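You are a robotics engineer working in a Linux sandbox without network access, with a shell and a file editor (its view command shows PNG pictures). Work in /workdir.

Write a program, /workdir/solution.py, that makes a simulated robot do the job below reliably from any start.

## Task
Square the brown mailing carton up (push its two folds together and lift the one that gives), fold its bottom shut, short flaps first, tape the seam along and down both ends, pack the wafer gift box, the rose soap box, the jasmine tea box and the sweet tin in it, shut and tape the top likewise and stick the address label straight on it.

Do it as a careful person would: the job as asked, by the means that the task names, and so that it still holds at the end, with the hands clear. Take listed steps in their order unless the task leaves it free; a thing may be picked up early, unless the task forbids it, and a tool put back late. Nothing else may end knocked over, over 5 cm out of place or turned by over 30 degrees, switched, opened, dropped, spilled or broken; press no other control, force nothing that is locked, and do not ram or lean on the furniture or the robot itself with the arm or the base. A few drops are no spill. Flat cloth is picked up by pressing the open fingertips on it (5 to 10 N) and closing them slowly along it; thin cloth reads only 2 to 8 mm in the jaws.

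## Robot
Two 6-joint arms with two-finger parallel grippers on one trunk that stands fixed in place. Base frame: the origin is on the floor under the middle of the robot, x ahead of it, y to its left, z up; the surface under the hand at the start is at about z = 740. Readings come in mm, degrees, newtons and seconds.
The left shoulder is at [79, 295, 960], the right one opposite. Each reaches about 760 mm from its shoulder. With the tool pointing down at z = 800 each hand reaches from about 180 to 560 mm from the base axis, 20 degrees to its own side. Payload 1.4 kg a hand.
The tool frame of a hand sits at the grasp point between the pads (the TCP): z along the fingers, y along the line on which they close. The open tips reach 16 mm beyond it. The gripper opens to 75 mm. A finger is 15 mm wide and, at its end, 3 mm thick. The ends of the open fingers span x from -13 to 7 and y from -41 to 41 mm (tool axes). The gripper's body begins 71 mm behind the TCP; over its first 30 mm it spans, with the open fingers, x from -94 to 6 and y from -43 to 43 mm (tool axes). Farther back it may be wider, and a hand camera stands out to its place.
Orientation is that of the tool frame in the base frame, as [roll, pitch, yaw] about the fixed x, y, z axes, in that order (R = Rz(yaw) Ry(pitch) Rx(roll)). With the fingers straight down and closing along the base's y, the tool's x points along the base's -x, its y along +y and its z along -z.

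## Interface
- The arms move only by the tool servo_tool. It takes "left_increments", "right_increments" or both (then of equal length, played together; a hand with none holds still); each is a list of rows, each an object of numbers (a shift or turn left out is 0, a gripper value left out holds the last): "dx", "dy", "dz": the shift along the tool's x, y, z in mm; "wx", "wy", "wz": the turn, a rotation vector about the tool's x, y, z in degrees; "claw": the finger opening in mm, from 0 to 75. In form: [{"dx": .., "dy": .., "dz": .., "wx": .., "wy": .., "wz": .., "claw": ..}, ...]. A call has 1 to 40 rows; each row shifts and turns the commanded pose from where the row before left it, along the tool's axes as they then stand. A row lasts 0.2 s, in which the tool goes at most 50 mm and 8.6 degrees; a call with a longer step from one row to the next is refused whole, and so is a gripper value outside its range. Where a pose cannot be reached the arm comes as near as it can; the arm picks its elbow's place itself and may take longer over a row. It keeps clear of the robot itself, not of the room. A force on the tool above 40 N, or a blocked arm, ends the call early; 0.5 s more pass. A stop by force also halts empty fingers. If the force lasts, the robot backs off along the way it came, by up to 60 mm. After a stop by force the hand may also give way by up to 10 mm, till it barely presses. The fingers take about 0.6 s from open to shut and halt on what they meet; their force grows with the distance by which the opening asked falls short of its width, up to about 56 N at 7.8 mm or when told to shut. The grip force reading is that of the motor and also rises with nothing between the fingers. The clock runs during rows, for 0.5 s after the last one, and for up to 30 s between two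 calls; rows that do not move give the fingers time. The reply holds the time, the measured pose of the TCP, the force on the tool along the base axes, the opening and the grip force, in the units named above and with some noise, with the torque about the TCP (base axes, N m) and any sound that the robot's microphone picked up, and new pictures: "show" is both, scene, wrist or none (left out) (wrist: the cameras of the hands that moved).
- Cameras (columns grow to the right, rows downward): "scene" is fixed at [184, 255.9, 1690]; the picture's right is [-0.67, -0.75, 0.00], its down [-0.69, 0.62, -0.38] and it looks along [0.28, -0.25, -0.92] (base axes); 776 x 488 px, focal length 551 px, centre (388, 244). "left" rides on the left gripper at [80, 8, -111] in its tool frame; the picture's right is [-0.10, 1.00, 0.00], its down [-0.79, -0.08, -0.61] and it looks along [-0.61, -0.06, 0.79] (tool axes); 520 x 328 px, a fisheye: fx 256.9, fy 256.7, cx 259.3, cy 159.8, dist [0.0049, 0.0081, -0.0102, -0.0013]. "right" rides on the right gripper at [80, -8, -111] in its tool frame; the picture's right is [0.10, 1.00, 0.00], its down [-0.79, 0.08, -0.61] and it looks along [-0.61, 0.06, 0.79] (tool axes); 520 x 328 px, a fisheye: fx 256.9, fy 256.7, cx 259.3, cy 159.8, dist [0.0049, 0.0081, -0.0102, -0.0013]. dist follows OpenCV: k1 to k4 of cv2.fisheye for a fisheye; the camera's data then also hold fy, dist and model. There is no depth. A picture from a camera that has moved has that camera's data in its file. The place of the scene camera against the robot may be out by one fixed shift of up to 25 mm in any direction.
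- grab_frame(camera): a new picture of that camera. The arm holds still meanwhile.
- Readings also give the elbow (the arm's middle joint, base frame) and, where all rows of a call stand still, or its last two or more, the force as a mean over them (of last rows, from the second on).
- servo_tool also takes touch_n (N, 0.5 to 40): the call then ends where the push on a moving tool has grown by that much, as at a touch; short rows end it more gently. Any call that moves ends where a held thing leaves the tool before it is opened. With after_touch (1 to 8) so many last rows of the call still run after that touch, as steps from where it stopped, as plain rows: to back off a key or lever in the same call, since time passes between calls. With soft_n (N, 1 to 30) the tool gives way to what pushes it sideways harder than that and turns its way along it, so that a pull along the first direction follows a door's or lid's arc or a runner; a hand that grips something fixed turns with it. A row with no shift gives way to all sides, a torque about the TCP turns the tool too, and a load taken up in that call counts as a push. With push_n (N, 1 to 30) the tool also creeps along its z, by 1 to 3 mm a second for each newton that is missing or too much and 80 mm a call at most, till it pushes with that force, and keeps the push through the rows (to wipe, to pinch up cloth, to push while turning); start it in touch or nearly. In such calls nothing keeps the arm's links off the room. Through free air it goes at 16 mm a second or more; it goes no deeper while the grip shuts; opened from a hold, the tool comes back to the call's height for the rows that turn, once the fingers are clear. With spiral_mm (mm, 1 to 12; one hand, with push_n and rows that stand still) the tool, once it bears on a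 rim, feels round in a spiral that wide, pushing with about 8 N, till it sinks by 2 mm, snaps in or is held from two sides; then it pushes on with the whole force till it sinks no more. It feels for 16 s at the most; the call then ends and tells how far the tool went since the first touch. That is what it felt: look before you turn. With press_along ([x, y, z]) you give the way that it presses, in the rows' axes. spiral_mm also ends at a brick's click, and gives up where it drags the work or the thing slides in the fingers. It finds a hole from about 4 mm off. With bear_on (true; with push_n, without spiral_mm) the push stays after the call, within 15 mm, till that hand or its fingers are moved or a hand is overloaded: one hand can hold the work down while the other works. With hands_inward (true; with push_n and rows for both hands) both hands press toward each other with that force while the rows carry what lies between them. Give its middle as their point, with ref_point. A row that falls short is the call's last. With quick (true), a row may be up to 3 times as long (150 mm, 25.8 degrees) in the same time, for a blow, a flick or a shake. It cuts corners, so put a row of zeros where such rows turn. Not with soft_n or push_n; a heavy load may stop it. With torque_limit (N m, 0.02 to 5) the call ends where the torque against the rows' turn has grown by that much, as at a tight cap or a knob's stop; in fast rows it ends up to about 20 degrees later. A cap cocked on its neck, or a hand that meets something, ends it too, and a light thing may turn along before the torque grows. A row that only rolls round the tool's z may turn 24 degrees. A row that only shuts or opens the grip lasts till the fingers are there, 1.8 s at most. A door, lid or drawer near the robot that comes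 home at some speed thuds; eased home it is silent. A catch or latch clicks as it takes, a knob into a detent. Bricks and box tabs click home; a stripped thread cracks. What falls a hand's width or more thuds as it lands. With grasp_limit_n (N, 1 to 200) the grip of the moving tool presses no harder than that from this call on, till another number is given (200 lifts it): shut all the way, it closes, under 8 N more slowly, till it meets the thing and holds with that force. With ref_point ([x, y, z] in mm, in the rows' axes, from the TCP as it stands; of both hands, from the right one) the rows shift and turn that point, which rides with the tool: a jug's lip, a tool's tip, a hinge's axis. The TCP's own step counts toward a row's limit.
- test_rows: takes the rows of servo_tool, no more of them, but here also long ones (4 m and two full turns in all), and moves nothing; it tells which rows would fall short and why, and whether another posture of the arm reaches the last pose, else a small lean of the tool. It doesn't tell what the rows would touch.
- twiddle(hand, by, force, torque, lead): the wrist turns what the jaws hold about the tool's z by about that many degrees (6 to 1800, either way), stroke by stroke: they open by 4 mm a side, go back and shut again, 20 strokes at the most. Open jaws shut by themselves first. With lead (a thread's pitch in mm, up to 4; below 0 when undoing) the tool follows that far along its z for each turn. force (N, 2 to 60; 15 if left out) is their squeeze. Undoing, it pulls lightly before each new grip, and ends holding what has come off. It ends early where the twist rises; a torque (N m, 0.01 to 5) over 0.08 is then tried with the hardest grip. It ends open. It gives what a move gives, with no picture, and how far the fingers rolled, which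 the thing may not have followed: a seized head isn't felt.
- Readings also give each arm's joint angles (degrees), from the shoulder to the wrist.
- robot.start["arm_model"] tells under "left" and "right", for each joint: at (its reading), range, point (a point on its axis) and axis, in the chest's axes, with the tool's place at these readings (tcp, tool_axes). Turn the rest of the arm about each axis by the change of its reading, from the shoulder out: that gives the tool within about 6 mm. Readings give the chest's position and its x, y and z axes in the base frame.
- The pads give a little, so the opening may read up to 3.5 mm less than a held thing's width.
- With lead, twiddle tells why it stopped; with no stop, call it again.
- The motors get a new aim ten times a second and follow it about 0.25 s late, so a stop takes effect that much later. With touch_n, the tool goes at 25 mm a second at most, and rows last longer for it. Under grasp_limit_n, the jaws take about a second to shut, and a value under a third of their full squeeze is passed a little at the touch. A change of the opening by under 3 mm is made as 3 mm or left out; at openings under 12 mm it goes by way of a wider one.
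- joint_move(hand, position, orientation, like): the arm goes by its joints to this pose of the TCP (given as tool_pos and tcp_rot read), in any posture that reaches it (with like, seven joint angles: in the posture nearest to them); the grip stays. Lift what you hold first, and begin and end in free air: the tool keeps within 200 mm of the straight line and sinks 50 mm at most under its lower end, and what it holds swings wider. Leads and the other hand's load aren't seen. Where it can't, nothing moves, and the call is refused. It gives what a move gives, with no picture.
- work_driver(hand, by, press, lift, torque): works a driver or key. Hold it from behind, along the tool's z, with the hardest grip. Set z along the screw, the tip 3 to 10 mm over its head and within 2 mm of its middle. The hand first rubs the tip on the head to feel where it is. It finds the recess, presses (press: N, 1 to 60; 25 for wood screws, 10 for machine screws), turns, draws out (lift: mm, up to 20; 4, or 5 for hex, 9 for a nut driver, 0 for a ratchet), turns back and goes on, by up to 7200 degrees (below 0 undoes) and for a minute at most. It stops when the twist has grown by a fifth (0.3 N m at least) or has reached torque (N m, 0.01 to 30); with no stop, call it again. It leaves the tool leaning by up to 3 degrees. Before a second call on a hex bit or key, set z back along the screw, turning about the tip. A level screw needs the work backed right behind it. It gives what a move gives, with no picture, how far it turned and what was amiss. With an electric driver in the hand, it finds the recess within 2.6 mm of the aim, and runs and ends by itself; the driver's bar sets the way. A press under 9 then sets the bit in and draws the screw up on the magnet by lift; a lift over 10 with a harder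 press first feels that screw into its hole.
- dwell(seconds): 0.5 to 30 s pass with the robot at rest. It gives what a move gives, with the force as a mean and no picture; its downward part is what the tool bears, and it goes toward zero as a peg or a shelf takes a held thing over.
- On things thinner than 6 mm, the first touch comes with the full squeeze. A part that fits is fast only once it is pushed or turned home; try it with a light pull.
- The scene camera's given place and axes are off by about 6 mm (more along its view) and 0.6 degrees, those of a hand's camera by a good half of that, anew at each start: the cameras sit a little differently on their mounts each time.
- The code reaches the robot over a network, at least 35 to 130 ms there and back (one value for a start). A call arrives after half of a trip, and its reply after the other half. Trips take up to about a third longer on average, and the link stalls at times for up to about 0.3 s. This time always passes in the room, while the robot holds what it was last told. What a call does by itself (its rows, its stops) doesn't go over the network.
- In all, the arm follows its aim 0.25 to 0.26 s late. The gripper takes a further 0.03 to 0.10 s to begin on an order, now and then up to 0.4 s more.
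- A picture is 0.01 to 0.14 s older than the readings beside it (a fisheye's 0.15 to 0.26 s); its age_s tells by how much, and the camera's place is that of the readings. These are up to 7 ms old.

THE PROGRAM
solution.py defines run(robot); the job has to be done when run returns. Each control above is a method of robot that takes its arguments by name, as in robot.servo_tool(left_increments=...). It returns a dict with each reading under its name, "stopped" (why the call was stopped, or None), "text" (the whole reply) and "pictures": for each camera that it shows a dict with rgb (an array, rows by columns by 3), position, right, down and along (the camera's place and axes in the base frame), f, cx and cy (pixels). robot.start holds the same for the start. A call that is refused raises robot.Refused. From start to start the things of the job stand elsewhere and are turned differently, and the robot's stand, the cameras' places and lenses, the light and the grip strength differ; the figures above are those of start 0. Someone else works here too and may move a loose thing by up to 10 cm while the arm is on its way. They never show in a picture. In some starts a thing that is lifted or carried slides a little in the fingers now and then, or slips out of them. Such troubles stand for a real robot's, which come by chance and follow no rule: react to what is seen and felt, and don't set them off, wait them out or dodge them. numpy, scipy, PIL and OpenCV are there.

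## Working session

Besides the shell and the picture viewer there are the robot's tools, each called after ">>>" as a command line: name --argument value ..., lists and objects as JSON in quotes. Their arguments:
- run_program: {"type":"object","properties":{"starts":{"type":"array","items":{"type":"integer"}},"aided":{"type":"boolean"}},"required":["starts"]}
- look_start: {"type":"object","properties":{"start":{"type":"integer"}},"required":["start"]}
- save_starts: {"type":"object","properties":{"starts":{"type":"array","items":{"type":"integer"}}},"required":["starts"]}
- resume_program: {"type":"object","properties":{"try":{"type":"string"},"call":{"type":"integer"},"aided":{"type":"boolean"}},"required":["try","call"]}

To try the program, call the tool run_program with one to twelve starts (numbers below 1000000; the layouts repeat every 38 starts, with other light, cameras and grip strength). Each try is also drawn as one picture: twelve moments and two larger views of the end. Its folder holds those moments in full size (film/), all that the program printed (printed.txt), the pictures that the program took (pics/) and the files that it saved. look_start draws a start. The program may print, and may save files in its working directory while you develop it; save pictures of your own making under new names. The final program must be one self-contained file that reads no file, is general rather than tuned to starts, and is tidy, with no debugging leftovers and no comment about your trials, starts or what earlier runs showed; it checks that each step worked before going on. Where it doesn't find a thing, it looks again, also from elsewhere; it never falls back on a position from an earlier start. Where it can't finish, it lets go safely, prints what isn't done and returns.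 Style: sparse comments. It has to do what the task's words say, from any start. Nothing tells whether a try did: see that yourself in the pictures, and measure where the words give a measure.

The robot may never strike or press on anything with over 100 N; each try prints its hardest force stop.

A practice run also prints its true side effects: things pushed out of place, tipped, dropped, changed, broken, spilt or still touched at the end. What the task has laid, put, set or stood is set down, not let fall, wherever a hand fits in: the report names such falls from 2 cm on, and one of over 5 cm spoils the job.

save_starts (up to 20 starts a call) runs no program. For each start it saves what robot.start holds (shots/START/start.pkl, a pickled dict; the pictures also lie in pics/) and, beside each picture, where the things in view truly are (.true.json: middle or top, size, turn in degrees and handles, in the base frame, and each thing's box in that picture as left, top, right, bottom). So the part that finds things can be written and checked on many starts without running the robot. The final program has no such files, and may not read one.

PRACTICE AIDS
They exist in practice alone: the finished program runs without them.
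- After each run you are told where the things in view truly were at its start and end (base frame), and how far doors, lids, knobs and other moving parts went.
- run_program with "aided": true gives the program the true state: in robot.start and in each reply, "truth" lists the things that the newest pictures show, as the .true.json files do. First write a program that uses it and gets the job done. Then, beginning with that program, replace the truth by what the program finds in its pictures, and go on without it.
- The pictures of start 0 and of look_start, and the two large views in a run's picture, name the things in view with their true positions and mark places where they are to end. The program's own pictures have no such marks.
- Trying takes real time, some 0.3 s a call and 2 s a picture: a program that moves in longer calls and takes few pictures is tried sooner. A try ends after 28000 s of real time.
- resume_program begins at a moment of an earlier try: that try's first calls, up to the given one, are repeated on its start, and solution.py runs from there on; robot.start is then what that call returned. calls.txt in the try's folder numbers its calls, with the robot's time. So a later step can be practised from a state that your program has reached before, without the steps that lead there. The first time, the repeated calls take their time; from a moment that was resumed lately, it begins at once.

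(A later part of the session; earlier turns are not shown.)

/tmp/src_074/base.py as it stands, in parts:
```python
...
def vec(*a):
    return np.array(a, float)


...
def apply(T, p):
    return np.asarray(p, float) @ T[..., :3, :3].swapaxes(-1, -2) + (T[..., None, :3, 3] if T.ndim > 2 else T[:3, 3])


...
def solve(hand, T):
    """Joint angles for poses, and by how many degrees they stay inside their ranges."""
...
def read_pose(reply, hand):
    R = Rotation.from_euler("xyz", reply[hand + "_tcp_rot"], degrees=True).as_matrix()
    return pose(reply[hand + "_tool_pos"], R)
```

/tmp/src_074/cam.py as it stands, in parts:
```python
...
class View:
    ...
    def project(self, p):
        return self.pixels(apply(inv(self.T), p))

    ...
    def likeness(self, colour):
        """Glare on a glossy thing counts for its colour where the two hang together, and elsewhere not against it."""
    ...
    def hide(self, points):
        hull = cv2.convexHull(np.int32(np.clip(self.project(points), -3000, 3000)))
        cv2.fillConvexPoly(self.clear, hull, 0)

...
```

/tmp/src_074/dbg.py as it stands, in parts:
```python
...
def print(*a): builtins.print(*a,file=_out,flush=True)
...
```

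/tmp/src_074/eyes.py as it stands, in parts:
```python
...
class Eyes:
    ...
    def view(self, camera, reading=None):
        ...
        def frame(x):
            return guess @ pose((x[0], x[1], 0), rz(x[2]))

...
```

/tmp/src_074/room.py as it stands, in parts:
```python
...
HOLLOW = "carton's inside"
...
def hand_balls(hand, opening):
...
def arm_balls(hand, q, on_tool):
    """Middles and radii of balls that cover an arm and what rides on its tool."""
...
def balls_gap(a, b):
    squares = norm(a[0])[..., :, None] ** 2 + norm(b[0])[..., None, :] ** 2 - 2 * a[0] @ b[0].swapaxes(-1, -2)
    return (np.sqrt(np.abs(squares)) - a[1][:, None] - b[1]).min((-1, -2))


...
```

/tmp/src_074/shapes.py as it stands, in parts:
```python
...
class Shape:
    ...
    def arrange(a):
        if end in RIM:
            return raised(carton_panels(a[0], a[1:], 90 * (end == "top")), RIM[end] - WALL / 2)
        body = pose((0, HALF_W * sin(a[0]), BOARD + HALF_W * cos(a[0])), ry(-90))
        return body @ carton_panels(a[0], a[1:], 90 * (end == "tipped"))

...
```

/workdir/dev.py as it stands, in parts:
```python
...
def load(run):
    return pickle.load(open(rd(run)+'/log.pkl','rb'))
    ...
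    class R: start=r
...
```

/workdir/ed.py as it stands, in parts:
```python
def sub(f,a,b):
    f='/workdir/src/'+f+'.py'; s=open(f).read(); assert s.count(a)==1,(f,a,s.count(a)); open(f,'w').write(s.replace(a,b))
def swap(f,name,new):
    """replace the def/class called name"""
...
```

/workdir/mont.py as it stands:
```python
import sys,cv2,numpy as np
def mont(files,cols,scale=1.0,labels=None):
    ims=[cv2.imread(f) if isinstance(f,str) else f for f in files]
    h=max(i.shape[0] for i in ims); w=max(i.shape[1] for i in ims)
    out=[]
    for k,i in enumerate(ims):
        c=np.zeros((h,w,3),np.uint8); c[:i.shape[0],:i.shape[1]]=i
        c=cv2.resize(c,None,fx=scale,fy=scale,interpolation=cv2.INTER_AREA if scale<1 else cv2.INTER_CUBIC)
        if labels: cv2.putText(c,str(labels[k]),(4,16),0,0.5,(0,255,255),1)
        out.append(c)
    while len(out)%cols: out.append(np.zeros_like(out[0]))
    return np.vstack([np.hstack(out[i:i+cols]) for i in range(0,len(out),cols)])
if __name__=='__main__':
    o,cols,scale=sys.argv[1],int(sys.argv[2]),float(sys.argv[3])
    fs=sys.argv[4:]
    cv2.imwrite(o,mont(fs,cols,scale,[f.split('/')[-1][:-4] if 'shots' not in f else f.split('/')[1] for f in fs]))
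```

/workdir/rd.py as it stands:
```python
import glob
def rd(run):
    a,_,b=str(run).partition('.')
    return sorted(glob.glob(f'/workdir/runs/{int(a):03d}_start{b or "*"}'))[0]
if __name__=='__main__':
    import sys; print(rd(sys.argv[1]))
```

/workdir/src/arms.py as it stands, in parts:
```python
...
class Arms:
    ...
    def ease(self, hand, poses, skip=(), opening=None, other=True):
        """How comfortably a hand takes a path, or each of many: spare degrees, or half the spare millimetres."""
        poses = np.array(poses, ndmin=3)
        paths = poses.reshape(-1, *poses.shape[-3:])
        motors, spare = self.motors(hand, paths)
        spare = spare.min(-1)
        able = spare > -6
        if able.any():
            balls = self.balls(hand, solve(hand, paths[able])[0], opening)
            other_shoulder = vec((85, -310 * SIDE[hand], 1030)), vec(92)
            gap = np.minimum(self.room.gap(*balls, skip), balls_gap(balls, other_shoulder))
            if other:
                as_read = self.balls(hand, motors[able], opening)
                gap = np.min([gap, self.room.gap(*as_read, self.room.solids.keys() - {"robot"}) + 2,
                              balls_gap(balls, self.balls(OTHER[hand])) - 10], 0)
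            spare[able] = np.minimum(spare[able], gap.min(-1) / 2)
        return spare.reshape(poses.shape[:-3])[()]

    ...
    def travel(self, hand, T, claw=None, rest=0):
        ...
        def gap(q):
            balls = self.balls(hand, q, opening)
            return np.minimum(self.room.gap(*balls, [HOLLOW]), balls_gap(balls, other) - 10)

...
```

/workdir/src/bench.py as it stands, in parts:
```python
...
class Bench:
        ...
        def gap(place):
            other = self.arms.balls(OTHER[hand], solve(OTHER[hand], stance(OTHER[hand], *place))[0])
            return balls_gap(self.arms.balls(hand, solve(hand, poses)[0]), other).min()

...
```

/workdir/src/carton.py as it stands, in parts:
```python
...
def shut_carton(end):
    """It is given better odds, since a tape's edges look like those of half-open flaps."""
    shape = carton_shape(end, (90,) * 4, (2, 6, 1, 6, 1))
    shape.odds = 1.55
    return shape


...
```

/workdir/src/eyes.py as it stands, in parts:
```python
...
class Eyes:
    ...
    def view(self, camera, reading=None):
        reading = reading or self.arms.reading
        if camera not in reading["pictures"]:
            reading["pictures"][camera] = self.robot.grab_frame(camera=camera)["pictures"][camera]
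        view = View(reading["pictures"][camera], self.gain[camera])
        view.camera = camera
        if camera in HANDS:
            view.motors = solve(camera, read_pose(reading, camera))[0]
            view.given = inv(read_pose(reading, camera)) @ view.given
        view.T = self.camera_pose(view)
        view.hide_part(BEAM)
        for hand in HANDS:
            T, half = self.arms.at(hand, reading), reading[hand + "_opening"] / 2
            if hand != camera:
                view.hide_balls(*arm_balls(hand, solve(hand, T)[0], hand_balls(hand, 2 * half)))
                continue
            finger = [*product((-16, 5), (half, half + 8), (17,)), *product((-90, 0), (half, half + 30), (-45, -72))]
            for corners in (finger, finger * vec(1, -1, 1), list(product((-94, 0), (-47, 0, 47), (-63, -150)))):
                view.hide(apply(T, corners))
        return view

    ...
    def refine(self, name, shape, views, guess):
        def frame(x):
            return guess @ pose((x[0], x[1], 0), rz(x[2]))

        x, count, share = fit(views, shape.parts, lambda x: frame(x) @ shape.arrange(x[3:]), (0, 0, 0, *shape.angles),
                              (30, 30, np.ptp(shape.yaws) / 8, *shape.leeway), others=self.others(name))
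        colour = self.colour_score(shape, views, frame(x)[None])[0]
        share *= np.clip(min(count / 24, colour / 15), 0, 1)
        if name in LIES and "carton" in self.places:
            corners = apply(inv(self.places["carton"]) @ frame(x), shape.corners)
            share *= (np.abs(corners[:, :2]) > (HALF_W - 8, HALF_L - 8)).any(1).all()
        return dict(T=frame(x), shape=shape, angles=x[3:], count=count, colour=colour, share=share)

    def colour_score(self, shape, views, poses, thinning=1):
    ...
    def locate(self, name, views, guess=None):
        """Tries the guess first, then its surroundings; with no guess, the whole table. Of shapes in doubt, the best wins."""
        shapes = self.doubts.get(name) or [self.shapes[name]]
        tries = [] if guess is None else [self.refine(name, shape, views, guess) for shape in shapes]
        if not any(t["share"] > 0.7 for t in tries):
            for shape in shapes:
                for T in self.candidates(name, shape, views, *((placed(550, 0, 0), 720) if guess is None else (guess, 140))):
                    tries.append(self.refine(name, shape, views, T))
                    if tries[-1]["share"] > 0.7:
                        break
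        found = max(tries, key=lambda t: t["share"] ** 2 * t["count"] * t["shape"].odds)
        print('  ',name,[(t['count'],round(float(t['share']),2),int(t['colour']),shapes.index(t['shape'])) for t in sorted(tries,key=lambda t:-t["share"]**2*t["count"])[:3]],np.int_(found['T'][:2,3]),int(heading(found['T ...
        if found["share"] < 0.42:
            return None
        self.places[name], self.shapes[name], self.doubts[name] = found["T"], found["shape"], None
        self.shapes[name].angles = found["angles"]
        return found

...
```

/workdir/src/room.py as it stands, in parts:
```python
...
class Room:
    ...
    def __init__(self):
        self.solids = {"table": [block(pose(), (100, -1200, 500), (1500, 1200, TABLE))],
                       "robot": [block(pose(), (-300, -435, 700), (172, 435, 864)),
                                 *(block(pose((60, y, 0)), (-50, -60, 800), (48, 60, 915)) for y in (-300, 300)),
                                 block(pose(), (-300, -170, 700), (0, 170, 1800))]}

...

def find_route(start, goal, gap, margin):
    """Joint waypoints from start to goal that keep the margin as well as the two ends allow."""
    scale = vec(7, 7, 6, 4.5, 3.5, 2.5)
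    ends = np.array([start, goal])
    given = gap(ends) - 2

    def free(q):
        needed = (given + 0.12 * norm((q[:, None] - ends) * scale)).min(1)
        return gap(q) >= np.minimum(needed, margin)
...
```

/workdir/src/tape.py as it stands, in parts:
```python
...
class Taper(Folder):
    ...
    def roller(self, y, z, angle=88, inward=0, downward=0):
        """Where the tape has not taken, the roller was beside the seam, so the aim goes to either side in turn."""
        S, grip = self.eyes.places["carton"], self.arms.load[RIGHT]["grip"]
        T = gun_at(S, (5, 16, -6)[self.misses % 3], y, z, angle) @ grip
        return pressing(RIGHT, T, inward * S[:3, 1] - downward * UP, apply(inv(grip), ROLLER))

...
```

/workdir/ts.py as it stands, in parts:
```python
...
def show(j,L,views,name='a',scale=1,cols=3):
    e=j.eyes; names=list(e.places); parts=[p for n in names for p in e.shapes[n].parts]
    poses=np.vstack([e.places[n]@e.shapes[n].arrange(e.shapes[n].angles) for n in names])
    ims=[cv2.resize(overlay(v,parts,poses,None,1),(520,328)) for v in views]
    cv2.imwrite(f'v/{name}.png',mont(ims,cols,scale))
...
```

```bash
cd /workdir && cat src/label.py; cat dev.py ed.py dall.sh cb.py
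```

```text
# ---------------------------------------------------------------- labelling
# A label's frame lies in its middle, with x along it and away from the end that is gripped.

LABEL_ON_FEEDER = pose((-26, 0, 75.5))
TAB, GAPE = 38.0, 58.0
LABEL = slab((-57.5, -38.5, -1), (57.5, 38.5, 0), "white", **TOP_ONLY)
LABEL_BEYOND_TAB = slab((-TAB / 2, -38.5, -1), (57.5, 38.5, 0), "white", only=(0, 1, 2), **TOP_ONLY)


def label_grip(tilt, slant, side, twist=0, share=1):
    """The fingers at the free corner on that side, which the lower one has bent up by a share of the tilt."""
    bend, lean = tilt * share, 50 + (tilt - 50) * share
    corner = vec(-TAB / 2 - TAB * cos(bend), side * (38 - 12 * share), TAB * sin(bend))
    R = rz(side * twist * (share - 1)) @ ry(lean - 90)
    return pose(corner, R) @ tips((GAPE / 2 * (1 - share), 0, -19), down(90 * side, slant))


class Labeller(Packer):
    """Takes the label from its feeder with the left hand, and sticks it on along the seam."""

    label_pressed = False

    def label_place(self):
        return self.eyes.places["carton"] @ pose((-22, 0, RIM["top"] + BOARD), rz(-90))

    def laying(self, slant, side):
        """The hand's way while the label settles from its far end on."""
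        return [self.label_place() @ pose((50 * (1 - cos(a)), 0, 2 * TAB * sin(a) + z)) @ label_grip(45, slant, side)
                for a, z in ((52, 45), (52, 5), (35, 0), (18, 0), (0, -2))]

    def label_near(self, L):
        """By how much the label lies off this place in x, y and angle, or None if it does not lie there."""
        views = [self.eyes.view(camera) for camera in ("scene", *HANDS)]
        off, count, share = fit(views, [LABEL], lambda x: (L @ pose((x[0], x[1], 1), rz(x[2])))[None], (0, 0, 0), (25, 25, 15))
        print('   label', off, count, share)
        return off if count > 15 and share > 0.55 else None

    def label_hold(self, slant, side):
        """The slant and the shift at which the label is seen to sit in the fingers, or None."""
        def place(x):
            return (self.arms.at(LEFT) @ inv(label_grip(x[1], x[0], side) @ pose(x[2:])))[None]

        views = [self.eyes.view(camera) for camera in ("scene", RIGHT)]
        x, count, share = fit(views, [LABEL_BEYOND_TAB], place, (slant, -10, 0, 0, 0), (20, 12, 8, 8, 8))
        print('   label held', x, count, share)
        return (x[0], x[2:] * (1, 0.7, 0.5)) if count > 15 and share > 0.65 else None

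    def take_label(self):
        arms = self.arms

        def way(L, *style):
            under = raised(label_grip(*style, 0), -10)
            before, bending = under @ pose(-28 * UP), [label_grip(*style, share) for share in (0, 0.35, 0.7, 1)]
            return L @ np.array([raised(before, 40), before, under, *bending, shifted(bending[-1], (15, 0, 90))])

        def plan(L):
            def rate(style):
                return min(arms.ease(LEFT, way(L, *style)[:5], ("feeder",), GAPE), arms.ease(LEFT, way(L, *style)[5:], ("feeder",), 15),
                           arms.ease(LEFT, self.laying(*style[1:3]), ("carton",), 0) + 5)

            styles = product((20, 35, 50, 65), (55, 68, 80), (-15, -30), (-1, 1))
            return choose([(tilt, slant, side, twist) for twist, tilt, slant, side in styles], rate, "take the label", 10)

        L = self.look("feeder") @ LABEL_ON_FEEDER
        if self.label_near(L) is None:
            raise Trouble("the label is not on its feeder")
        for _ in range(4):
            style = plan(L)
            arms.travel(LEFT, way(L, *style)[0], claw=GAPE, rest=1)
            L = self.look("feeder", ("scene", LEFT)) @ LABEL_ON_FEEDER
            above, before, *path, lifted = way(L, *style)
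            if near(above, arms.aim[LEFT], 25, 20):
                break
        arms.settle(LEFT, before)
        path = shifted(np.array(path), (arms.aim[LEFT] - before)[:3, 3] * 0.7)
        arms.go(LEFT, path[:2], speed=50)
        pic(LEFT)
        for T, share in zip(path[2:], (0.65, 0.3)):
            arms.go(LEFT, T, speed=50, turn=25, claw=GAPE * share)
            pic(LEFT)
        arms.go(LEFT, path[-1], claw=0, rest=4, grasp_limit_n=7)
        arms.grip(LEFT, 0, grasp_limit_n=200)
        pic(LEFT)
        arms.go(LEFT, lifted, speed=50)
        sheet = apply(inv(label_grip(0, *style[1:3])), list(product((-15, 15, 40), (-20, 20), [0])))
        arms.load[LEFT] = dict(name="label", balls=np.c_[sheet, np.full(6, 22)], weight=0, middle=(0, 0, 0), width=0, hold=style[1:3])

    def dab(self, x, y=0, force=6):
        T = self.label_place() @ tips((x, y, 0), down(90, 8, 22))
        return [raised(T, 14), pressing(RIGHT, T, -force * UP)]

    def lay_label(self):
        """The glue holds on to the finger too, so the right hand keeps the label down while the left one lets go."""
        arms, L, (slant, side) = self.arms, self.label_place(), self.arms.load[LEFT]["hold"]
        arms.travel(LEFT, self.laying(slant, side)[0], rest=3)
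        hold = self.label_hold(slant, side)
        if hold is None:
            self.park(LEFT)
            if self.label_near(self.eyes.places["feeder"] @ LABEL_ON_FEEDER) is not None:
                arms.load[LEFT] = None
                raise Trouble("the label did not come off its feeder")
        slant, shift = hold or (slant, (0, 0, 0))
        path = self.laying(slant, side) @ pose(shift)
        arms.travel(LEFT, path[0])
        arms.go(LEFT, path[1:], speed=50, rest=1)
        arms.load[LEFT] = None
        arms.travel(RIGHT, raised(self.dab(22)[0], 25), claw=0)
        arms.go(RIGHT, self.dab(22, 0, 10), speed=60, rest=1)
        arms.grip(LEFT, 14)
        arms.go(LEFT, [shifted(path[-1], L[:3, :3] @ vec(x, 0, z)) for x, z in ((-25, -6), (-70, 0))], speed=40)
        arms.go(LEFT, raised(arms.aim[LEFT], 50))
        arms.go(RIGHT, self.dab(22)[0], speed=80)

    def press_label(self, off=(0, 0)):
        spots = [(47, 0), (9, 0), (-9, 0), (-28, 0), (-46, 0), *product((-42, 0, 42), (-25, 25))]
        self.arms.travel(RIGHT, raised(self.dab(*spots[0])[0], 10), claw=0)
        for spot in spots:
            above, pressed = self.dab(*np.add(spot, off[:2]))
            self.arms.go(RIGHT, [above, pressed, pressed, pressed, pressed, above], speed=80)
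        self.arms.go(RIGHT, raised(above, 40))
        self.label_pressed = True

    def label(self):
        self.turn(WORK_YAW + 11)
        off = None if self.arms.load[LEFT] else self.label_near(self.label_place())
        if off is None:
            if not self.arms.load[LEFT]:
                self.take_label()
            self.lay_label()
            self.press_label()
        elif not self.label_pressed:
            self.press_label(off)
        elif abs(off[2]) > 6:
            raise Trouble("the label is askew")
        else:
            return True
import pickle,json,glob,os,sys
from mont import mont
from rd import rd
for _f in open('/workdir/order.txt').read().split():
    exec(compile(open(f'/workdir/src/{_f}.py').read(),f'src/{_f}.py','exec'))
np.set_printoptions(precision=1,suppress=True,linewidth=170)
def box_edges(c,size,yaw):
    P=np.array([[x,y,z] for x in(-1,1) for y in(-1,1) for z in(-1,1)])*np.array(size)/2
    P=P@rz(yaw).T+c
    return [(P[i],P[j]) for i in range(8) for j in range(i) if bin(i^j).count('1')==1]
def draw(v,edges,scale=2,img=None,col=(255,0,255),T=None):
    if img is None: img=cv2.resize(v.rgb[...,::-1],None,fx=scale,fy=scale,interpolation=cv2.INTER_CUBIC)
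    for a,b in edges:
        p=(v.project(np.linspace(a,b,12),T)+0.5)*scale-0.5
        cv2.polylines(img,[np.round(np.clip(p,-1e4,1e4)*16).astype(np.int32)],False,col,1,cv2.LINE_AA,4)
    return img
def truth0(s):
    T={}
    for c in ['scene','left','right']:
        for t in json.load(open(f'/workdir/shots/{s%38}/pics/000_{c}.true.json'))['things']: T[t['name']]=t
    return T
def load(run):
    return pickle.load(open(rd(run)+'/log.pkl','rb'))
def rectify(v,F,x0,x1,y0,y1,k=3,grid=20):
    xs=np.arange(x0,x1,1/k); ys=np.arange(y1,y0,-1/k)
    X,Y=np.meshgrid(xs,ys); p=v.project(apply(F,np.stack([X,Y,0*X],-1))).astype(np.float32)
    im=cv2.remap(np.uint8(np.clip(v.rgb[...,::-1]*255,0,255)),p[...,0],p[...,1],cv2.INTER_CUBIC)
    if grid:
        for x in range(int(np.ceil(x0/grid))*grid,x1,grid):
            for y in range(int(np.ceil(y0/grid))*grid,y1,grid): cv2.circle(im,(int((x-x0)*k),int((y1-y)*k)),1,(255,255,0),-1)
            cv2.putText(im,str(x),(int((x-x0)*k)-8,10),0,.35,(255,255,0))
        for y in range(int(np.ceil(y0/grid))*grid,y1,grid): cv2.putText(im,str(y),(0,int((y1-y)*k)+4),0,.35,(255,255,0))
    return im
def overlay(v,parts,poses,edges=None,scale=2,others=()):
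    im=np.uint8(np.clip(v.rgb[...,::-1]*255*(0.75+0.25*v.clear[...,None])+(1-v.clear[...,None])*vec(40,0,0),0,255))
    im=cv2.resize(im,None,fx=scale,fy=scale,interpolation=cv2.INTER_CUBIC)
    E=visible_edges(v,parts,poses,others)
    for p,o in zip(v.pixels(E[3]),E[5]): cv2.circle(im,tuple(np.int32(((p+.5)*scale-.5)*16)),20,(255,0,255) if o else (255,255,0),-1,cv2.LINE_AA,4)
    if edges is not None:
        for p in v.pixels(edges[3]): cv2.circle(im,tuple(np.int32(((p+.5)*scale-.5)*16)),14,(0,255,0),-1,cv2.LINE_AA,4)
    return im
LAY=pickle.load(open('/workdir/layouts.pkl','rb'))
def bare(s=None):
    class F: start=pickle.load(open('/workdir/shots/0/start.pkl','rb'))
    a=Arms(F,Room())
    if s is not None: a.room.solids.update({n:SHAPES[n].blocks(T) for n,T in LAY[s].items() if n not in('table','flat carton')})
    return a
def job_at(run,k):
    """Job with the state at call k, and that moment's views."""
    L=load(run); n=max(i for i in range(k+1) if L[i] and 'left_tool_pos' in L[i]); r=dict(L[n]); r['pictures']=dict(r.get('pictures') or {})
    for x in L[n+1:]:
        if 'left_tool_pos' in x: break
        r['pictures'].update(x['pictures'])
    class R: start=r
    j=Job(R); st=L[k]['state']
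    for n,o in dict(job=j,arms=j.arms,room=j.room,eyes=j.eyes).items(): o.__dict__.update(st.get(n,{}))
    j.eyes.shapes.update({n:LIES[n][i] for n,i in st.get('lies',{}).items()})
    if st.get('shape'):
        (a,kw),an=st['shape']; j.eyes.shapes['carton']=carton_shape(*a,**kw); j.eyes.shapes['carton'].angles=an
    return j,{c:j.eyes.view(c) for c in r['pictures']}
def gaps(j,h,n=4):
    b=j.arms.balls(h); G=[(float(g.min()),name,int(g.argmin())) for name,S in j.room.solids.items() for g in [np.min([block_gap(x,b[0])-b[1] for x in S],0)]]
    return [(round(g),name,i) for g,name,i in sorted(G)[:n]], np.int_(solve(h,j.arms.at(h))[0])
def true_carton(L,k,S):
    for i in sorted(range(len(L)),key=lambda i:abs(i-k-.4)):
        for t in (L[i] or {}).get('truth') or []:
            if L[i].get('pictures') and t['name'].endswith('carton inside'):
                return placed(*t['top'][:2],heading(S)+wrap(t['yaw']+90-heading(S),180))
def fingers(run,calls,hands=HANDS,z0=0):
    L=load(run); j=job_at(run,calls[0])[0]
    for k in calls:
        if 'left_tool_pos' not in L[k]: continue
        S=L[k]['state']['eyes']['places']['carton']; C=true_carton(L,k,S)
        for h in hands:
            T=inv(C)@j.arms.at(h,L[k]); o=L[k][h+'_opening']/2+2
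            print(k,h[0],'tips',apply(T,(-2,o,16))-UP*z0,apply(T,(-2,-o,16))-UP*z0,'y',np.int_(100*T[:3,1]),'z',np.int_(100*T[:3,2]),'carton off',(inv(S)@C)[:2,3])
def surveyed(run):
    L=load(run); j,V=job_at(run,5); return j,[V['scene']]+[j.eyes.view(h,r) for r in L[1:5] for h in HANDS]
def tipsof(run,ks,end):
    L=load(run); j=job_at(run,ks[0])[0]; S=j.eyes.places['carton']
    for k in ks:
        def tip(h,s): return np.int_(np.round(apply(inv(S)@j.arms.at(h,L[k]),(-2,s*(L[k][h+'_opening']/2+2),16))-UP*RIM[end]))
        if 't' in L[k]: print(k,'L',tip(LEFT,1),tip(LEFT,-1),'R',tip(RIGHT,1),tip(RIGHT,-1),'F',*[np.int_(S[:3,:3].T@L[k][h+'_contact_force']) for h in HANDS])
        else: print(k,*['%s=%d'%(''.join(w[0] for w in t['name'].split()[3:]),t['now']) for t in L[k]['truth'] if 'now' in t and end in t['name']])
def why(s,hand,poses,skip=(),opening=None):
    poses=np.reshape(poses,(-1,4,4)); q=solve(hand,poses)[0]; m,sp=s.motors(hand,poses); k=int(np.argmin(sp)); b=s.balls(hand,q,opening)
    G={n:np.min([block_gap(x,b[0])-b[1] for x in S],0) for n,S in s.room.solids.items() if not n.startswith(tuple(skip)) and S}
    r=s.balls(hand,m,opening); G['read']=np.min([block_gap(x,r[0])-r[1] for x in s.room.solids['robot']],0)+2
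    N=sorted(G,key=lambda n:G[n].min())[:2]
    return 'spare %.0f at %d %s;'%(sp[k],k,np.int_(m[k]))+''.join(' %s %.0f at %s;'%(n,G[n].min(),np.int_(np.unravel_index(G[n].argmin(),G[n].shape))) for n in N)+' other %.0f'%balls_gap(b,s.balls(OTHER[hand])).min()
def sub(f,a,b):
    f='/workdir/src/'+f+'.py'; s=open(f).read(); assert s.count(a)==1,(f,a,s.count(a)); open(f,'w').write(s.replace(a,b))
def swap(f,name,new):
    """replace the def/class called name"""
    import re
    f='/workdir/src/'+f+'.py'; L=open(f).read().split('\n')
    I=[i for i,l in enumerate(L) if re.match(r' {0,4}(def|class) %s\b'%name,l)]; assert len(I)==1,(name,I); i=I[0]
    ind=len(L[i])-len(L[i].lstrip()); k=i+1
    while k<len(L) and (not L[k].strip() or len(L[k])-len(L[k].lstrip())>ind): k+=1
    while not L[k-1].strip(): k-=1
    L[i:k]=new.strip('\n').split('\n') if new else []; open(f,'w').write('\n'.join(L))
export OMP_NUM_THREADS=1; cd /workdir
L=${@:-$(seq 0 37)}; A=$(echo $L | tr ' ' '\n' | awk 'NR%2'); B=$(echo $L | tr ' ' '\n' | awk '!(NR%2)')
python3 dry.py s $A > /tmp/d1.txt 2>&1 & python3 dry.py s $B > /tmp/d2.txt 2>&1; wait; sort -n /tmp/d1.txt /tmp/d2.txt
import re
src=''.join(open(f'src/{f}.py').read() for f in open('order.txt').read().split())
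src=''.join(l for l in src.splitlines(True) if not re.match(r"\s*(print\('|pic\(|fit\.last)",l))
compile(src,'solution.py','exec')
open('solution.py','w').write(src); print(len(src.splitlines()),'lines')
```

```bash
cd /workdir && export OMP_NUM_THREADS=1 && cat > /tmp/e.py <<'E'
from dev import *
import re
for d in sorted(glob.glob('runs/074_*')+glob.glob('runs/071_*')):
    L=pickle.load(open(d+'/log.pkl','rb')); R=[]
    for k,r in enumerate(L):
        if r and 'left_tool_pos' in r:
            for h in HANDS:
                q=solve(h,read_pose(r,h))[0]; p,rad=arm_balls(h,q,hand_balls(h,r[h+'_opening']))
                g=balls_gap((p[:27],rad[:27]),(p[-3:],rad[-3:]))
                R.append((round(float(g)),k,h[0]))
    out=open(d+'/out.txt').read()
    print(d,sorted(R)[:6],re.findall(r'TROUBLE[^\n]*body[^\n]*',out)[:2])
E
python3 - < /tmp/e.py | cut -c1-520
```

```text
runs/071_start12 [(71, 0, 'r'), (75, 1, 'l'), (75, 1, 'r'), (91, 53, 'r'), (93, 0, 'l'), (95, 363, 'l')] []
runs/071_start16 [(9, 655, 'l'), (22, 658, 'l'), (23, 659, 'l'), (24, 662, 'l'), (28, 660, 'l'), (37, 664, 'l')] []
runs/071_start2 [(29, 688, 'l'), (30, 681, 'l'), (43, 684, 'l'), (43, 685, 'l'), (43, 686, 'l'), (46, 690, 'l')] []
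runs/071_start20 [(51, 0, 'r'), (74, 1, 'r'), (75, 1, 'l'), (77, 0, 'l'), (83, 39, 'r'), (84, 72, 'r')] []
runs/071_start22 [(28, 643, 'l'), (28, 645, 'l'), (35, 636, 'l'), (40, 641, 'l'), (40, 647, 'l'), (40, 648, 'l')] []
runs/071_start24 [(75, 1, 'r'), (76, 1, 'l'), (98, 0, 'l'), (101, 6, 'r'), (101, 7, 'r'), (101, 10, 'r')] []
runs/071_start25 [(66, 0, 'r'), (75, 1, 'l'), (75, 1, 'r'), (86, 246, 'r'), (88, 0, 'l'), (91, 167, 'r')] []
runs/071_start3 [(70, 0, 'r'), (73, 1, 'l'), (75, 1, 'r'), (77, 71, 'r'), (80, 105, 'r'), (84, 0, 'l')] []
runs/071_start33 [(75, 1, 'l'), (75, 1, 'r'), (90, 279, 'l'), (91, 273, 'l'), (91, 274, 'l'), (91, 278, 'l')] []
runs/071_start34 [(34, 585, 'l'), (34, 595, 'l'), (34, 597, 'l'), (34, 598, 'l'), (38, 593, 'l'), (39, 600, 'l')] []
runs/071_start37 [(18, 576, 'l'), (26, 578, 'l'), (43, 569, 'l'), (43, 574, 'l'), (51, 572, 'l'), (51, 573, 'l')] []
runs/071_start7 [(75, 1, 'l'), (76, 1, 'r'), (94, 69, 'r'), (97, 0, 'r'), (97, 6, 'l'), (97, 7, 'l')] []
runs/074_start0 [(74, 0, 'l'), (74, 1, 'l'), (75, 1, 'r'), (84, 592, 'l'), (89, 595, 'l'), (89, 596, 'l')] []
runs/074_start17 [(59, 0, 'l'), (75, 1, 'l'), (77, 1, 'r'), (95, 21, 'r'), (95, 338, 'r'), (95, 342, 'r')] []
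runs/074_start18 [(74, 1, 'l'), (76, 1, 'r'), (98, 16, 'r'), (98, 20, 'r'), (98, 618, 'r'), (98, 622, 'r')] []
runs/074_start19 [(74, 1, 'l'), (76, 1, 'r'), (85, 134, 'l'), (91, 0, 'l'), (91, 650, 'l'), (92, 712, 'l')] []
runs/074_start20 [(-17, 411, 'r'), (-17, 412, 'r'), (-17, 425, 'r'), (-17, 426, 'r'), (-17, 439, 'r'), (-17, 440, 'r')] []
runs/074_start21 [(75, 1, 'l'), (75, 1, 'r'), (87, 0, 'r'), (97, 351, 'l'), (97, 380, 'l'), (97, 401, 'l')] []
runs/074_start24 [(27, 574, 'l'), (38, 568, 'l'), (47, 572, 'l'), (49, 576, 'l'), (50, 571, 'l'), (76, 1, 'l')] []
runs/074_start3 [(4, 673, 'r'), (4, 674, 'r'), (5, 672, 'r'), (6, 658, 'r'), (8, 659, 'r'), (8, 660, 'r')] []
runs/074_start5 [(54, 608, 'l'), (56, 220, 'l'), (58, 226, 'l'), (60, 0, 'l'), (63, 612, 'l'), (63, 613, 'l')] []
runs/074_start6 [(75, 1, 'l'), (76, 1, 'r'), (93, 0, 'r'), (94, 395, 'r'), (98, 408, 'l'), (98, 409, 'l')] []
```

```bash
cd /workdir && grep -h "TROUBLE" runs/074_start20/out.txt runs/074_start3/out.txt runs/074_start21/out.txt | cut -c1-420; grep -h -A3 "TROUBLE" runs/074_start20/out.txt | sed -n 6,12p | cut -c1-400; cat tr.sh; sed -n 1,200p dry.py
```

```text
=== TROUBLE in square_up: the carton did not give [] at call 72
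=== TROUBLE in change_sides: a pose was out of reach [turn/carry] at call 397
=== TROUBLE in change_sides: a pose was out of reach [turn/carry] at call 411
=== TROUBLE in change_sides: a pose was out of reach [turn/carry] at call 425
=== TROUBLE in change_sides: a pose was out of reach [turn/carry] at call 439
=== TROUBLE in change_sides: a pose was out of reach [turn/carry] at call 453
=== TROUBLE in change_sides: a pose was out of reach [turn/carry] at call 467
=== TROUBLE in seal: stopped in row 4 (right hand): the force on the tool passed its limit at 40 N (the readings are from after the stop); the commanded pose is now the measured one [bring/pick/settle] at call 143
=== TROUBLE in seal: the tape did not take [tack] at call 223
=== TROUBLE in seal: the roller did not get over the edge [tape] at call 580 (no readings)
=== TROUBLE in seal: the roller did not get over the edge [tape] at call 638 (no readings)
=== TROUBLE in seal: a pose was out of reach [turn/carry] at call 659
=== TROUBLE in seal: a pose was out of reach [turn/carry] at call 673
=== TROUBLE in seal: a pose was out of reach [turn/carry] at call 687
=== TROUBLE in pack: the jasmine tea box cannot be brought to its place [bring] at call 398 (no readings)
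=== TROUBLE in change_sides: a pose was out of reach [turn/carry] at call 397
#398 let_go/let_go r t 661.3 [ 221 -289  937] e [-7  1  0] F [ 0.1 -0.3  0.1] op 16.0
   chose back off 2.3 T(220,-303,996,140) (2, 0.0s)
#399 let_go/let_go r t 662.7 [ 217 -304  996] e [-4 -1 -1] F [ 0.   0.9 -1.3] op 16.0
--
=== TROUBLE in change_sides: a pose was out of reach [turn/carry] at call 411
#412 let_go/let_go r t 679.6 [ 220 -288  936] e [-6  2 -1] F [-0.2 -0.2  0.6] op 16.0
for d in runs/$1_start*; do echo "## $d: $(grep -c '^=== .* done' $d/out.txt) steps, $(grep '^=== end' $d/out.txt)"; grep -E "TROUBLE|Error|Traceback" $d/out.txt | cut -c1-${2:-170}; done
import sys,pickle,io,json,re,numpy as np
FAST=__import__('os').environ.get('FAST')
LAY=pickle.load(open('layouts.pkl','rb'))
src=open('solution.py').read().replace("_out=open('out.txt','w')","import io; _out=io.StringIO()").replace("pickle.dump(P.log,open('log.pkl','wb'))","pass")
for a in('flat - span() < 21','abs(tip(LEFT)[2] - 7) > 13 or proud > 7','self.roller_at()[2] < top - 12'): src=src.replace(a,'False')
src=src.replace('edge = self.roller_at()[1] + 4','edge = wall + 4')
src=re.sub(r'angle = max\(atan\(tip.*','angle = aim',src)
src=src.replace('tip(RIGHT)[0] + offset','-5')
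def dry(s,spot=None):
    ns={}; exec(compile(src,'solution.py','exec'),ns); lay=dict(LAY[s%38]); table=lay.pop('table')
    class Fake:
        Refused=type('Refused',(Exception,),{})
        def __init__(f):
            f.start=dict(pickle.load(open(f'shots/{s%38}/start.pkl','rb')))
            if ns['STATE']: f.start=pickle.loads(ns['base64'].b64decode(ns['STATE']))['reading']
            f.o=dict(f.start,stopped=None,text='',pictures={},heard='rip '*9+'snap'); f.T={h:ns['read_pose'](f.o,h) for h in('left','right')}
        def servo_tool(f,**k):
            for h in f.T:
                rows=k.get(h+'_increments',[]); worst=99
                for r in rows:
                    d=[r['dx'],r['dy'],r['dz']]; w=[r['wx'],r['wy'],r['wz']]
                    assert np.linalg.norm(d)<=50 and np.linalg.norm(w)<=8.6,(d,w)
                    f.T[h]=f.T[h]@ns['pose'](d,ns['turned'](w)); worst=min(worst,ns['solve'](h,f.T[h])[1])
                    if 'claw' in r:
                        fr=sys._getframe(); wd=0
                        while fr and not wd: wd=fr.f_locals['shape'].width if fr.f_code.co_name=='pick' and 'shape' in fr.f_locals else 0; fr=fr.f_back
                        f.o[h+'_opening']=r['claw'] or wd or 3
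                if rows: n=len(rows)
                if worst<-1: ns['print']('DRY out of reach',h,round(worst,1),len(ns['P'].log))
                f.o[h+'_tool_pos']=f.T[h][:3,3]; f.o[h+'_tcp_rot']=ns['Rotation'].from_matrix(f.T[h][:3,:3]).as_euler('xyz',degrees=True)
            f.o['t']=round(f.o['t']+n*.2+.6,1)
            return dict(f.o)
        def grab_frame(f,**k): return dict(f.o)
        dwell=test_rows=grab_frame
    def stock(j,r): j.eyes.places.update(lay); j.eyes.table=table
    ns['Bench'].take_stock=stock
    ns['Bench'].glance=lambda j,n,c=0,guess=None:dict(T=j.eyes.places[n],angles=j.eyes.shapes[n].angles,share=1,count=100)
    ns['Labeller'].label_hold=lambda j,s,c:(s,(0,0,0)); ns['Labeller'].label_near=lambda j,L:np.zeros(3) if j.label_pressed or L[2,3]<830 else None
    ns['Packer'].inside=lambda j,n:True
    tp=ns['Taper'].tape
    def tape(j,end): tp(j,end); j.strips=getattr(j,'strips',0)+1
    ns['Taper'].tape=tape; ns['Taper'].taped=lambda j,end:(True,True,j.strips%2==0)
    ns['steps'].__defaults__=(99,1)
    if FAST:
        def travel(a,h,T,skip=(),margin=22,claw=None,rest=0):
            if a.motors(h,T)[1]<-4: raise ns['Trouble']('unreachable')
            f=a.robot.r; a.sent[h]=f.T[h]=a.command(h,T); a.go(h,T,claw=claw)
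        ns['Arms'].travel=travel
    if spot: ns['Folder'].find_spot=lambda j:setattr(j,'spot',ns['placed'](*spot))
    if 'DRY' in ns: ns['DRY'](ns)
    ns['run'](Fake()); j=ns['P'].job
    return ns['_out'].getvalue()+'spot %s'%(None if j.spot is None else j.spot[:2,3])
if __name__=='__main__':
    if len(sys.argv)==2:
        t=dry(int(sys.argv[1])).split('\n')
        print('\n'.join(l[:200] for l in t if not l.startswith(('#','      gun')))); print([l for l in t if l.startswith('#')][-1:])
    else:
        for s in sys.argv[2:]:
            t=dry(int(s)).split('\n')
            print(s,t[-1],'steps',sum(l.startswith('===') and ' done ' in l for l in t),'|',*dict.fromkeys([re.sub(r'\s+',' ',l).replace('chose','')[:70 if 'ease' in l or 'TR' in l or 'shift' in l else 34]+' |' for l in t if re.search(r'^DRY|TROUBLE|Error|^      ease \w+ -|shift.*cost ([5-9]|\d\d|inf)|chose [a-z ]+ (-|[01]\.)',l) and 'chose fetch' not in l]),flush=True)
```

```bash
cd /workdir && export OMP_NUM_THREADS=1 && cat > /tmp/e.py <<'E'
from ed import *
swap('cam','hide','''
    def silhouette(self, hulls):
        mask = np.zeros((self.h, self.w), np.float32)
        for points in hulls:
            cv2.fillConvexPoly(mask, cv2.convexHull(np.int32(np.clip(self.project(points), -3000, 3000))), 1)
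        return mask
''')
sub('eyes','''            for corners in (finger, finger * vec(1, -1, 1), list(product((-94, 0), (-47, 0, 47), (-63, -150)))):
                view.hide(apply(T, corners))
''','''            hulls = finger, finger * vec(1, -1, 1), list(product((-94, 0), (-47, 0, 47), (-63, -150)))
            view.clear *= 1 - view.silhouette(apply(T, corners) for corners in hulls)
''')
sub('eyes','''        return dict(T=frame(x), shape=shape, angles=x[3:], count=count, colour=colour, share=share)
''','''        merit = share ** 2 * count * shape.odds
        if name == "carton":
            merit *= self.card_covered(views, shape.parts, frame(x) @ shape.arrange(x[3:])) ** 8
        return dict(T=frame(x), shape=shape, angles=x[3:], count=count, colour=colour, share=share, merit=merit)

    def card_covered(self, views, parts, poses):
        """By how many the brown pixels outnumber the others where these parts would show."""
        hulls = [apply(T, part.corners) for part, T in zip(parts, poses)]
        brown = [(2 * np.maximum(v.likeness("card"), v.likeness("tape")) - 1) * v.clear * v.silhouette(hulls) for v in views]
        return max(sum(float(b.sum()) for b in brown), 1)
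''')
sub('eyes','''found = max(tries, key=lambda t: t["share"] ** 2 * t["count"] * t["shape"].odds)''','''found = max(tries, key=lambda t: t["merit"])''')
sub('eyes','''key=lambda t:-t["share"]**2*t["count"]''','''key=lambda t:-t["merit"]''')
sub('carton','shape.odds = 1.55','shape.odds = 1.6')
sub('room','''def find_route(''','''def own_gap(balls):
    """How far a hand keeps from its own upper arm."""
    middles, radii = balls
    return balls_gap((middles[..., :-11, :], radii[:-11]), (middles[..., -3:, :], radii[-3:])) - 10


def find_route(''')
sub('room','(-300, -435, 700), (172, 435, 864)','(-300, -445, 700), (172, 445, 864)')
sub('arms','''            gap = np.minimum(self.room.gap(*balls, skip), balls_gap(balls, other_shoulder))
''','''            gap = np.min([self.room.gap(*balls, skip), balls_gap(balls, other_shoulder), own_gap(balls)], 0)
''')
sub('arms','''            return np.minimum(self.room.gap(*balls, [HOLLOW]), balls_gap(balls, other) - 10)''','''            return np.min([self.room.gap(*balls, [HOLLOW]), balls_gap(balls, other) - 10, own_gap(balls) + 10], 0)''')
sub('tape','(5, 16, -6)','(1, -11, 12)')
E
python3 - < /tmp/e.py; grep -n "hide(" src/*.py dev.py; grep -n -E "shift |pick|TROUBLE|^===|jasmine" runs/074_start21/out.txt | awk -F: '$1>1' | sed -n '/9 change_sides.*done/,/TROUBLE/p' | grep -v "^[0-9]*:#" | grep -v "    T " | cut -c1-200
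```

```text
707:=== 9 change_sides [] done at call 355 (no readings)
709:   jasmine tea box [(46, 1.0, 52, 0)] [710 -37] -22 []
712:   jasmine tea box [(46, 1.0, 52, 0)] [710 -37] -22 []
713:   shift jasmine tea box right drag cost 3.7 [710 -37] -22 -> [660  35] -22 z [ 0.7  0.3 -0.6]
719:   jasmine tea box [(24, 0.5, 48, 0), (21, 0.46, 45, 0), (22, 0.4, 42, 0)] [747 -30] -30 []
722:   jasmine tea box [(26, 0.6, 47, 0), (24, 0.57, 44, 0), (21, 0.41, 50, 0)] [742 -25] -10 []
723:   shift jasmine tea box right drag cost 5.7 [742 -25] -10 -> [695   0] 19 z [ 0.6  0.5 -0.6]
729:   jasmine tea box [(34, 0.68, 31, 0), (22, 0.34, 29, 0), (19, 0.29, 31, 0)] [746 -24] -20 []
742:   jasmine tea box [(25, 0.58, 38, 0), (25, 0.51, 33, 0), (22, 0.44, 39, 0)] [712 -29] -11 []
743:   shift jasmine tea box right drag cost 3.4 [712 -29] -11 -> [695 -70] 33 z [ 0.8  0.2 -0.6]
749:   jasmine tea box [(23, 0.6, 44, 0), (24, 0.57, 48, 0), (20, 0.3, 51, 0)] [742 -25] -10 []
752:   jasmine tea box [(24, 0.63, 44, 0), (22, 0.47, 50, 0), (21, 0.31, 48, 0)] [744 -25] -12 []
753:   shift jasmine tea box right drag cost 6.2 [744 -25] -12 -> [695 -35] 2 z [ 0.5  0.6 -0.6]
759:   jasmine tea box [(26, 0.5, 37, 0), (28, 0.47, 19, 0), (19, 0.26, 30, 0)] [712 -27] -7 []
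762:   jasmine tea box [(31, 0.53, 26, 0), (25, 0.51, 37, 0), (26, 0.5, 38, 0)] [746 -18] -23 []
763:   shift jasmine tea box right drag cost 7.2 [746 -18] -23 -> [695 -70] -8 z [ 0.4  0.7 -0.6]
769:   jasmine tea box [(28, 0.61, 25, 0), (28, 0.47, 24, 0), (21, 0.35, 28, 0)] [710 -30] -12 []
772:   jasmine tea box [(31, 0.65, 23, 0), (27, 0.57, 22, 0), (26, 0.57, 29, 0)] [711 -31] -13 []
773:   shift jasmine tea box right drag cost 3.6 [711 -31] -13 -> [695 -35] 46 z [ 0.8  0.2 -0.6]
779:   jasmine tea box [(34, 0.65, 43, 0), (28, 0.61, 44, 0), (26, 0.54, 43, 0)] [734 -31] -23 []
782:   jasmine tea box [(29, 0.62, 44, 0), (27, 0.55, 46, 0), (24, 0.51, 45, 0)] [733 -27] -13 []
783:   shift jasmine tea box right drag cost 4.5 [733 -27] -13 -> [695 -35] 46 z [ 0.8  0.2 -0.6]
789:   jasmine tea box [(27, 0.55, 42, 0), (27, 0.46, 39, 0), (18, 0.44, 42, 0)] [758 -40] -33 []
792:   jasmine tea box [(27, 0.54, 41, 0), (23, 0.54, 39, 0), (25, 0.51, 41, 0)] [758 -40] -34 []
793:   shift jasmine tea box right drag cost 8.2 [758 -40] -34 -> [ 695 -105] -19 z [ 0.5  0.6 -0.6]
799:   jasmine tea box [(35, 0.67, 40, 0), (26, 0.47, 42, 0), (24, 0.44, 30, 0)] [711 -35] -21 []
802:   jasmine tea box [(35, 0.67, 40, 0), (33, 0.62, 33, 0), (32, 0.58, 41, 0)] [711 -35] -21 []
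803:   shift jasmine tea box right drag cost 3.7 [711 -35] -21 -> [695 -70] 38 z [ 0.8  0.2 -0.6]
809:   jasmine tea box [(31, 0.65, 49, 0), (31, 0.65, 49, 0), (21, 0.37, 44, 0)] [741 -33] -22 []
810:=== TROUBLE in pack: the jasmine tea box cannot be brought to its place [bring] at call 398 (no readings)
```

```bash
cd /workdir && export OMP_NUM_THREADS=1 && sed -n 707,745p runs/074_start21/out.txt | cut -c1-230; sed -n 810,850p runs/074_start21/out.txt | grep -v "^    T" | cut -c1-200
```

```text
=== 9 change_sides [] done at call 355 (no readings)
   gun [(248, 0.84, 59, 0)] [ 403 -477] 33 []
   jasmine tea box [(46, 1.0, 52, 0)] [710 -37] -22 []
   sweet tin [(69, 0.99, 72, 0)] [ 570 -317] -2 []
   feeder [(194, 0.97, 38, 0)] [445 183] -40 []
   jasmine tea box [(46, 1.0, 52, 0)] [710 -37] -22 []
   shift jasmine tea box right drag cost 3.7 [710 -37] -22 -> [660  35] -22 z [ 0.7  0.3 -0.6]
#356 pick/travel r t 639.0 [688 -30 862] e [-9  7 20] F [-3.3 -1.2 -0.4] op 74.8
  TEXT ['taken']
    T bbf=90 fbf=90 ftf=1 lbf=89 rbf=89 rtf=0 rw=88 wafer gi [ 402 -133  764] -63.0 0; c inside [407 -74 748] -62.0 ; rose soa [356 -37 762] -66.0 0; jasmine  [706 -41 759] -23.0 0; sweet ti [ 567 -321  757] -175.0 0;
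  TEXT ['taken']
    T bbf=90 fbf=90 ftf=1 lbf=89 rbf=89 rtf=0 rw=88 wafer gi [ 402 -133  764] -63.0 0; c inside [407 -74 748] -62.0 ; rose soa [356 -37 762] -66.0 0; jasmine  [706 -41 759] -23.0 0; sweet ti [ 567 -321  757] -175.0 0;
   jasmine tea box [(24, 0.5, 48, 0), (21, 0.46, 45, 0), (22, 0.4, 42, 0)] [747 -30] -30 []
  TEXT ['taken']
    T bbf=90 fbf=90 ftf=1 lbf=89 rbf=89 rtf=0 rw=88 wafer gi [ 402 -133  764] -63.0 0; c inside [407 -74 748] -62.0 ; rose soa [356 -37 762] -66.0 0; jasmine  [706 -41 759] -23.0 0; sweet ti [ 567 -321  757] -175.0 0;
   jasmine tea box [(26, 0.6, 47, 0), (24, 0.57, 44, 0), (21, 0.41, 50, 0)] [742 -25] -10 []
   shift jasmine tea box right drag cost 5.7 [742 -25] -10 -> [695   0] 19 z [ 0.6  0.5 -0.6]
#360 pick/travel r t 643.0 [706 -25 859] e [-9  4 18] F [-2.7 -1.4  0.1] op 74.8
  TEXT ['taken']
    T bbf=90 fbf=90 ftf=1 lbf=89 rbf=89 rtf=0 rw=88 wafer gi [ 402 -133  764] -63.0 0; c inside [407 -74 748] -62.0 ; rose soa [356 -37 762] -66.0 0; jasmine  [706 -41 759] -23.0 0; sweet ti [ 567 -321  757] -175.0 0;
  TEXT ['taken']
    T bbf=90 fbf=90 ftf=1 lbf=89 rbf=89 rtf=0 rw=88 wafer gi [ 402 -133  764] -63.0 0; c inside [407 -74 748] -62.0 ; rose soa [356 -37 762] -66.0 0; jasmine  [706 -41 759] -23.0 0; sweet ti [ 567 -321  757] -175.0 0;
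   jasmine tea box [(34, 0.68, 31, 0), (22, 0.34, 29, 0), (19, 0.29, 31, 0)] [746 -24] -20 []
#363 bring/pick r t 644.4 [710 -21 839] e [-8  2 26] F [ 0.1  0.  -0.2] op 74.8
#364 pick/settle r t 645.8 [721 -16 825] e [ 2  7 54] F [-1.2 -1.4  2.9] op 74.8
#365 pick/settle r t 646.8 [718 -18 822] e [ 7 12 59] F [2.9 1.6 3.5] op 74.8
#366 pick/settle r t 647.8 [711 -22 820] e [ 9 13 65] F [1.5 0.9 3.8] op 74.8
#367 pick/grip r t 648.6 [711 -22 820] e [ 9 13 65] F [1.7 1.  3.8] op 74.8
#368 bring/pick r t 650.2 [711 -24 864] e [-7 -1 23] F [-4.  -2.3 -0.4] op 74.8
  TEXT ['taken']
    T bbf=90 fbf=90 ftf=1 lbf=89 rbf=89 rtf=0 rw=88 wafer gi [ 402 -133  764] -63.0 0; c inside [407 -74 748] -62.0 ; rose soa [356 -37 762] -66.0 0; jasmine  [707 -40 759] -23.0 0; sweet ti [ 567 -321  757] -175.0 0;
  TEXT ['taken']
    T bbf=90 fbf=90 ftf=1 lbf=89 rbf=89 rtf=0 rw=88 wafer gi [ 402 -133  764] -63.0 0; c inside [407 -74 748] -62.0 ; rose soa [356 -37 762] -66.0 0; jasmine  [707 -40 759] -23.0 0; sweet ti [ 567 -321  757] -175.0 0;
  TEXT ['taken']
    T bbf=90 fbf=90 ftf=1 lbf=89 rbf=89 rtf=0 rw=88 wafer gi [ 402 -133  764] -63.0 0; c inside [407 -74 748] -62.0 ; rose soa [356 -37 762] -66.0 0; jasmine  [707 -40 759] -23.0 0; sweet ti [ 567 -321  757] -175.0 0;
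   jasmine tea box [(25, 0.58, 38, 0), (25, 0.51, 33, 0), (22, 0.44, 39, 0)] [712 -29] -11 []
   shift jasmine tea box right drag cost 3.4 [712 -29] -11 -> [695 -70] 33 z [ 0.8  0.2 -0.6]
#372 pick/travel r t 654.0 [692 -27 862] e [-7  3 20] F [-7.6 -4.7 -0.1] op 74.8
  TEXT ['taken']
=== TROUBLE in pack: the jasmine tea box cannot be brought to its place [bring] at call 398 (no readings)
#399 let_go/let_go r t 683.8 [676 -21 863] e [-7  5 16] F [ 6.5  3.3 -0.2] op 74.8
   chose back off 4.2 T(664,-21,906,158) (2, 0.0s)
#400 let_go/let_go r t 685.1 [658 -17 916] e [-7  4  9] F [-4.1 -1.9 -1.2] op 74.8
#401 let_go/let_go l t 686.0 [299 405 972] e [-2 -9 -4] F [1.  0.5 1.1] op 74.8
#402 park/travel l t 686.9 [298 410 976] e [ -2 -10  -4] F [ 0.  -0.7  0. ] op 74.8
#403 park/travel r t 690.8 [ 291 -436  979] e [ -9 -16  -1] F [0.1 0.5 0.3] op 74.8
=== 10 pack ['jasmine tea box'] round at call 405
  TEXT ['taken']
  TEXT ['taken']
  TEXT ['taken']
   gun [(247, 0.83, 58, 0)] [ 403 -476] 33 []
   jasmine tea box [(45, 0.98, 52, 0)] [711 -37] -23 []
   sweet tin [(67, 0.97, 73, 0)] [ 570 -317] -2 []
   feeder [(190, 0.96, 39, 0)] [445 183] -40 []
   jasmine tea box [(45, 0.98, 52, 0)] [711 -37] -23 []
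   shift jasmine tea box right drag cost 3.8 [711 -37] -23 -> [660  35] -23 z [ 0.7  0.3 -0.6]
#409 pick/travel r t 699.2 [691 -37 858] e [-7  0 16] F [ 2.8 -0.2 -0.1] op 74.8
  TEXT ['taken']
  TEXT ['taken']
   jasmine tea box [(30, 0.49, 46, 0), (23, 0.4, 44, 0), (22, 0.36, 45, 0)] [744 -24] -10 []
  TEXT ['taken']
   jasmine tea box [(27, 0.47, 47, 0), (26, 0.47, 46, 0), (25, 0.47, 47, 0)] [757 -34] -22 []
   shift jasmine tea box right drag cost 8.7 [757 -34] -22 -> [695 -35] 22 z [ 0.8  0.4 -0.6]
#413 pick/travel r t 703.1 [722 -30 859] e [-7 -2 19] F [ 2.   1.4 -0.7] op 74.8
  TEXT ['taken']
  TEXT ['taken']
   jasmine tea box [(23, 0.5, 38, 0), (23, 0.45, 40, 0), (21, 0.46, 38, 0)] [770 -38] -24 []
#416 bring/pick r t 704.6 [730 -34 834] e [-12  -2  21] F [ 0.  -0.1  1.1] op 74.8
#417 pick/settle r t 706.0 [746 -28 834] e [ 5  3 64] F [2.6 0.8 3.5] op 74.8
#418 pick/settle r t 707.0 [744 -29 831] e [10  6 69] F [2.5 1.3 4.8] op 74.6
#419 pick/settle r t 708.0 [737 -29 828] e [11 10 74] F [0.6 0.5 4.8] op 74.6
#420 pick/grip r t 708.8 [737 -29 828] e [11 10 74] F [1.6 0.9 4.5] op 74.6
```

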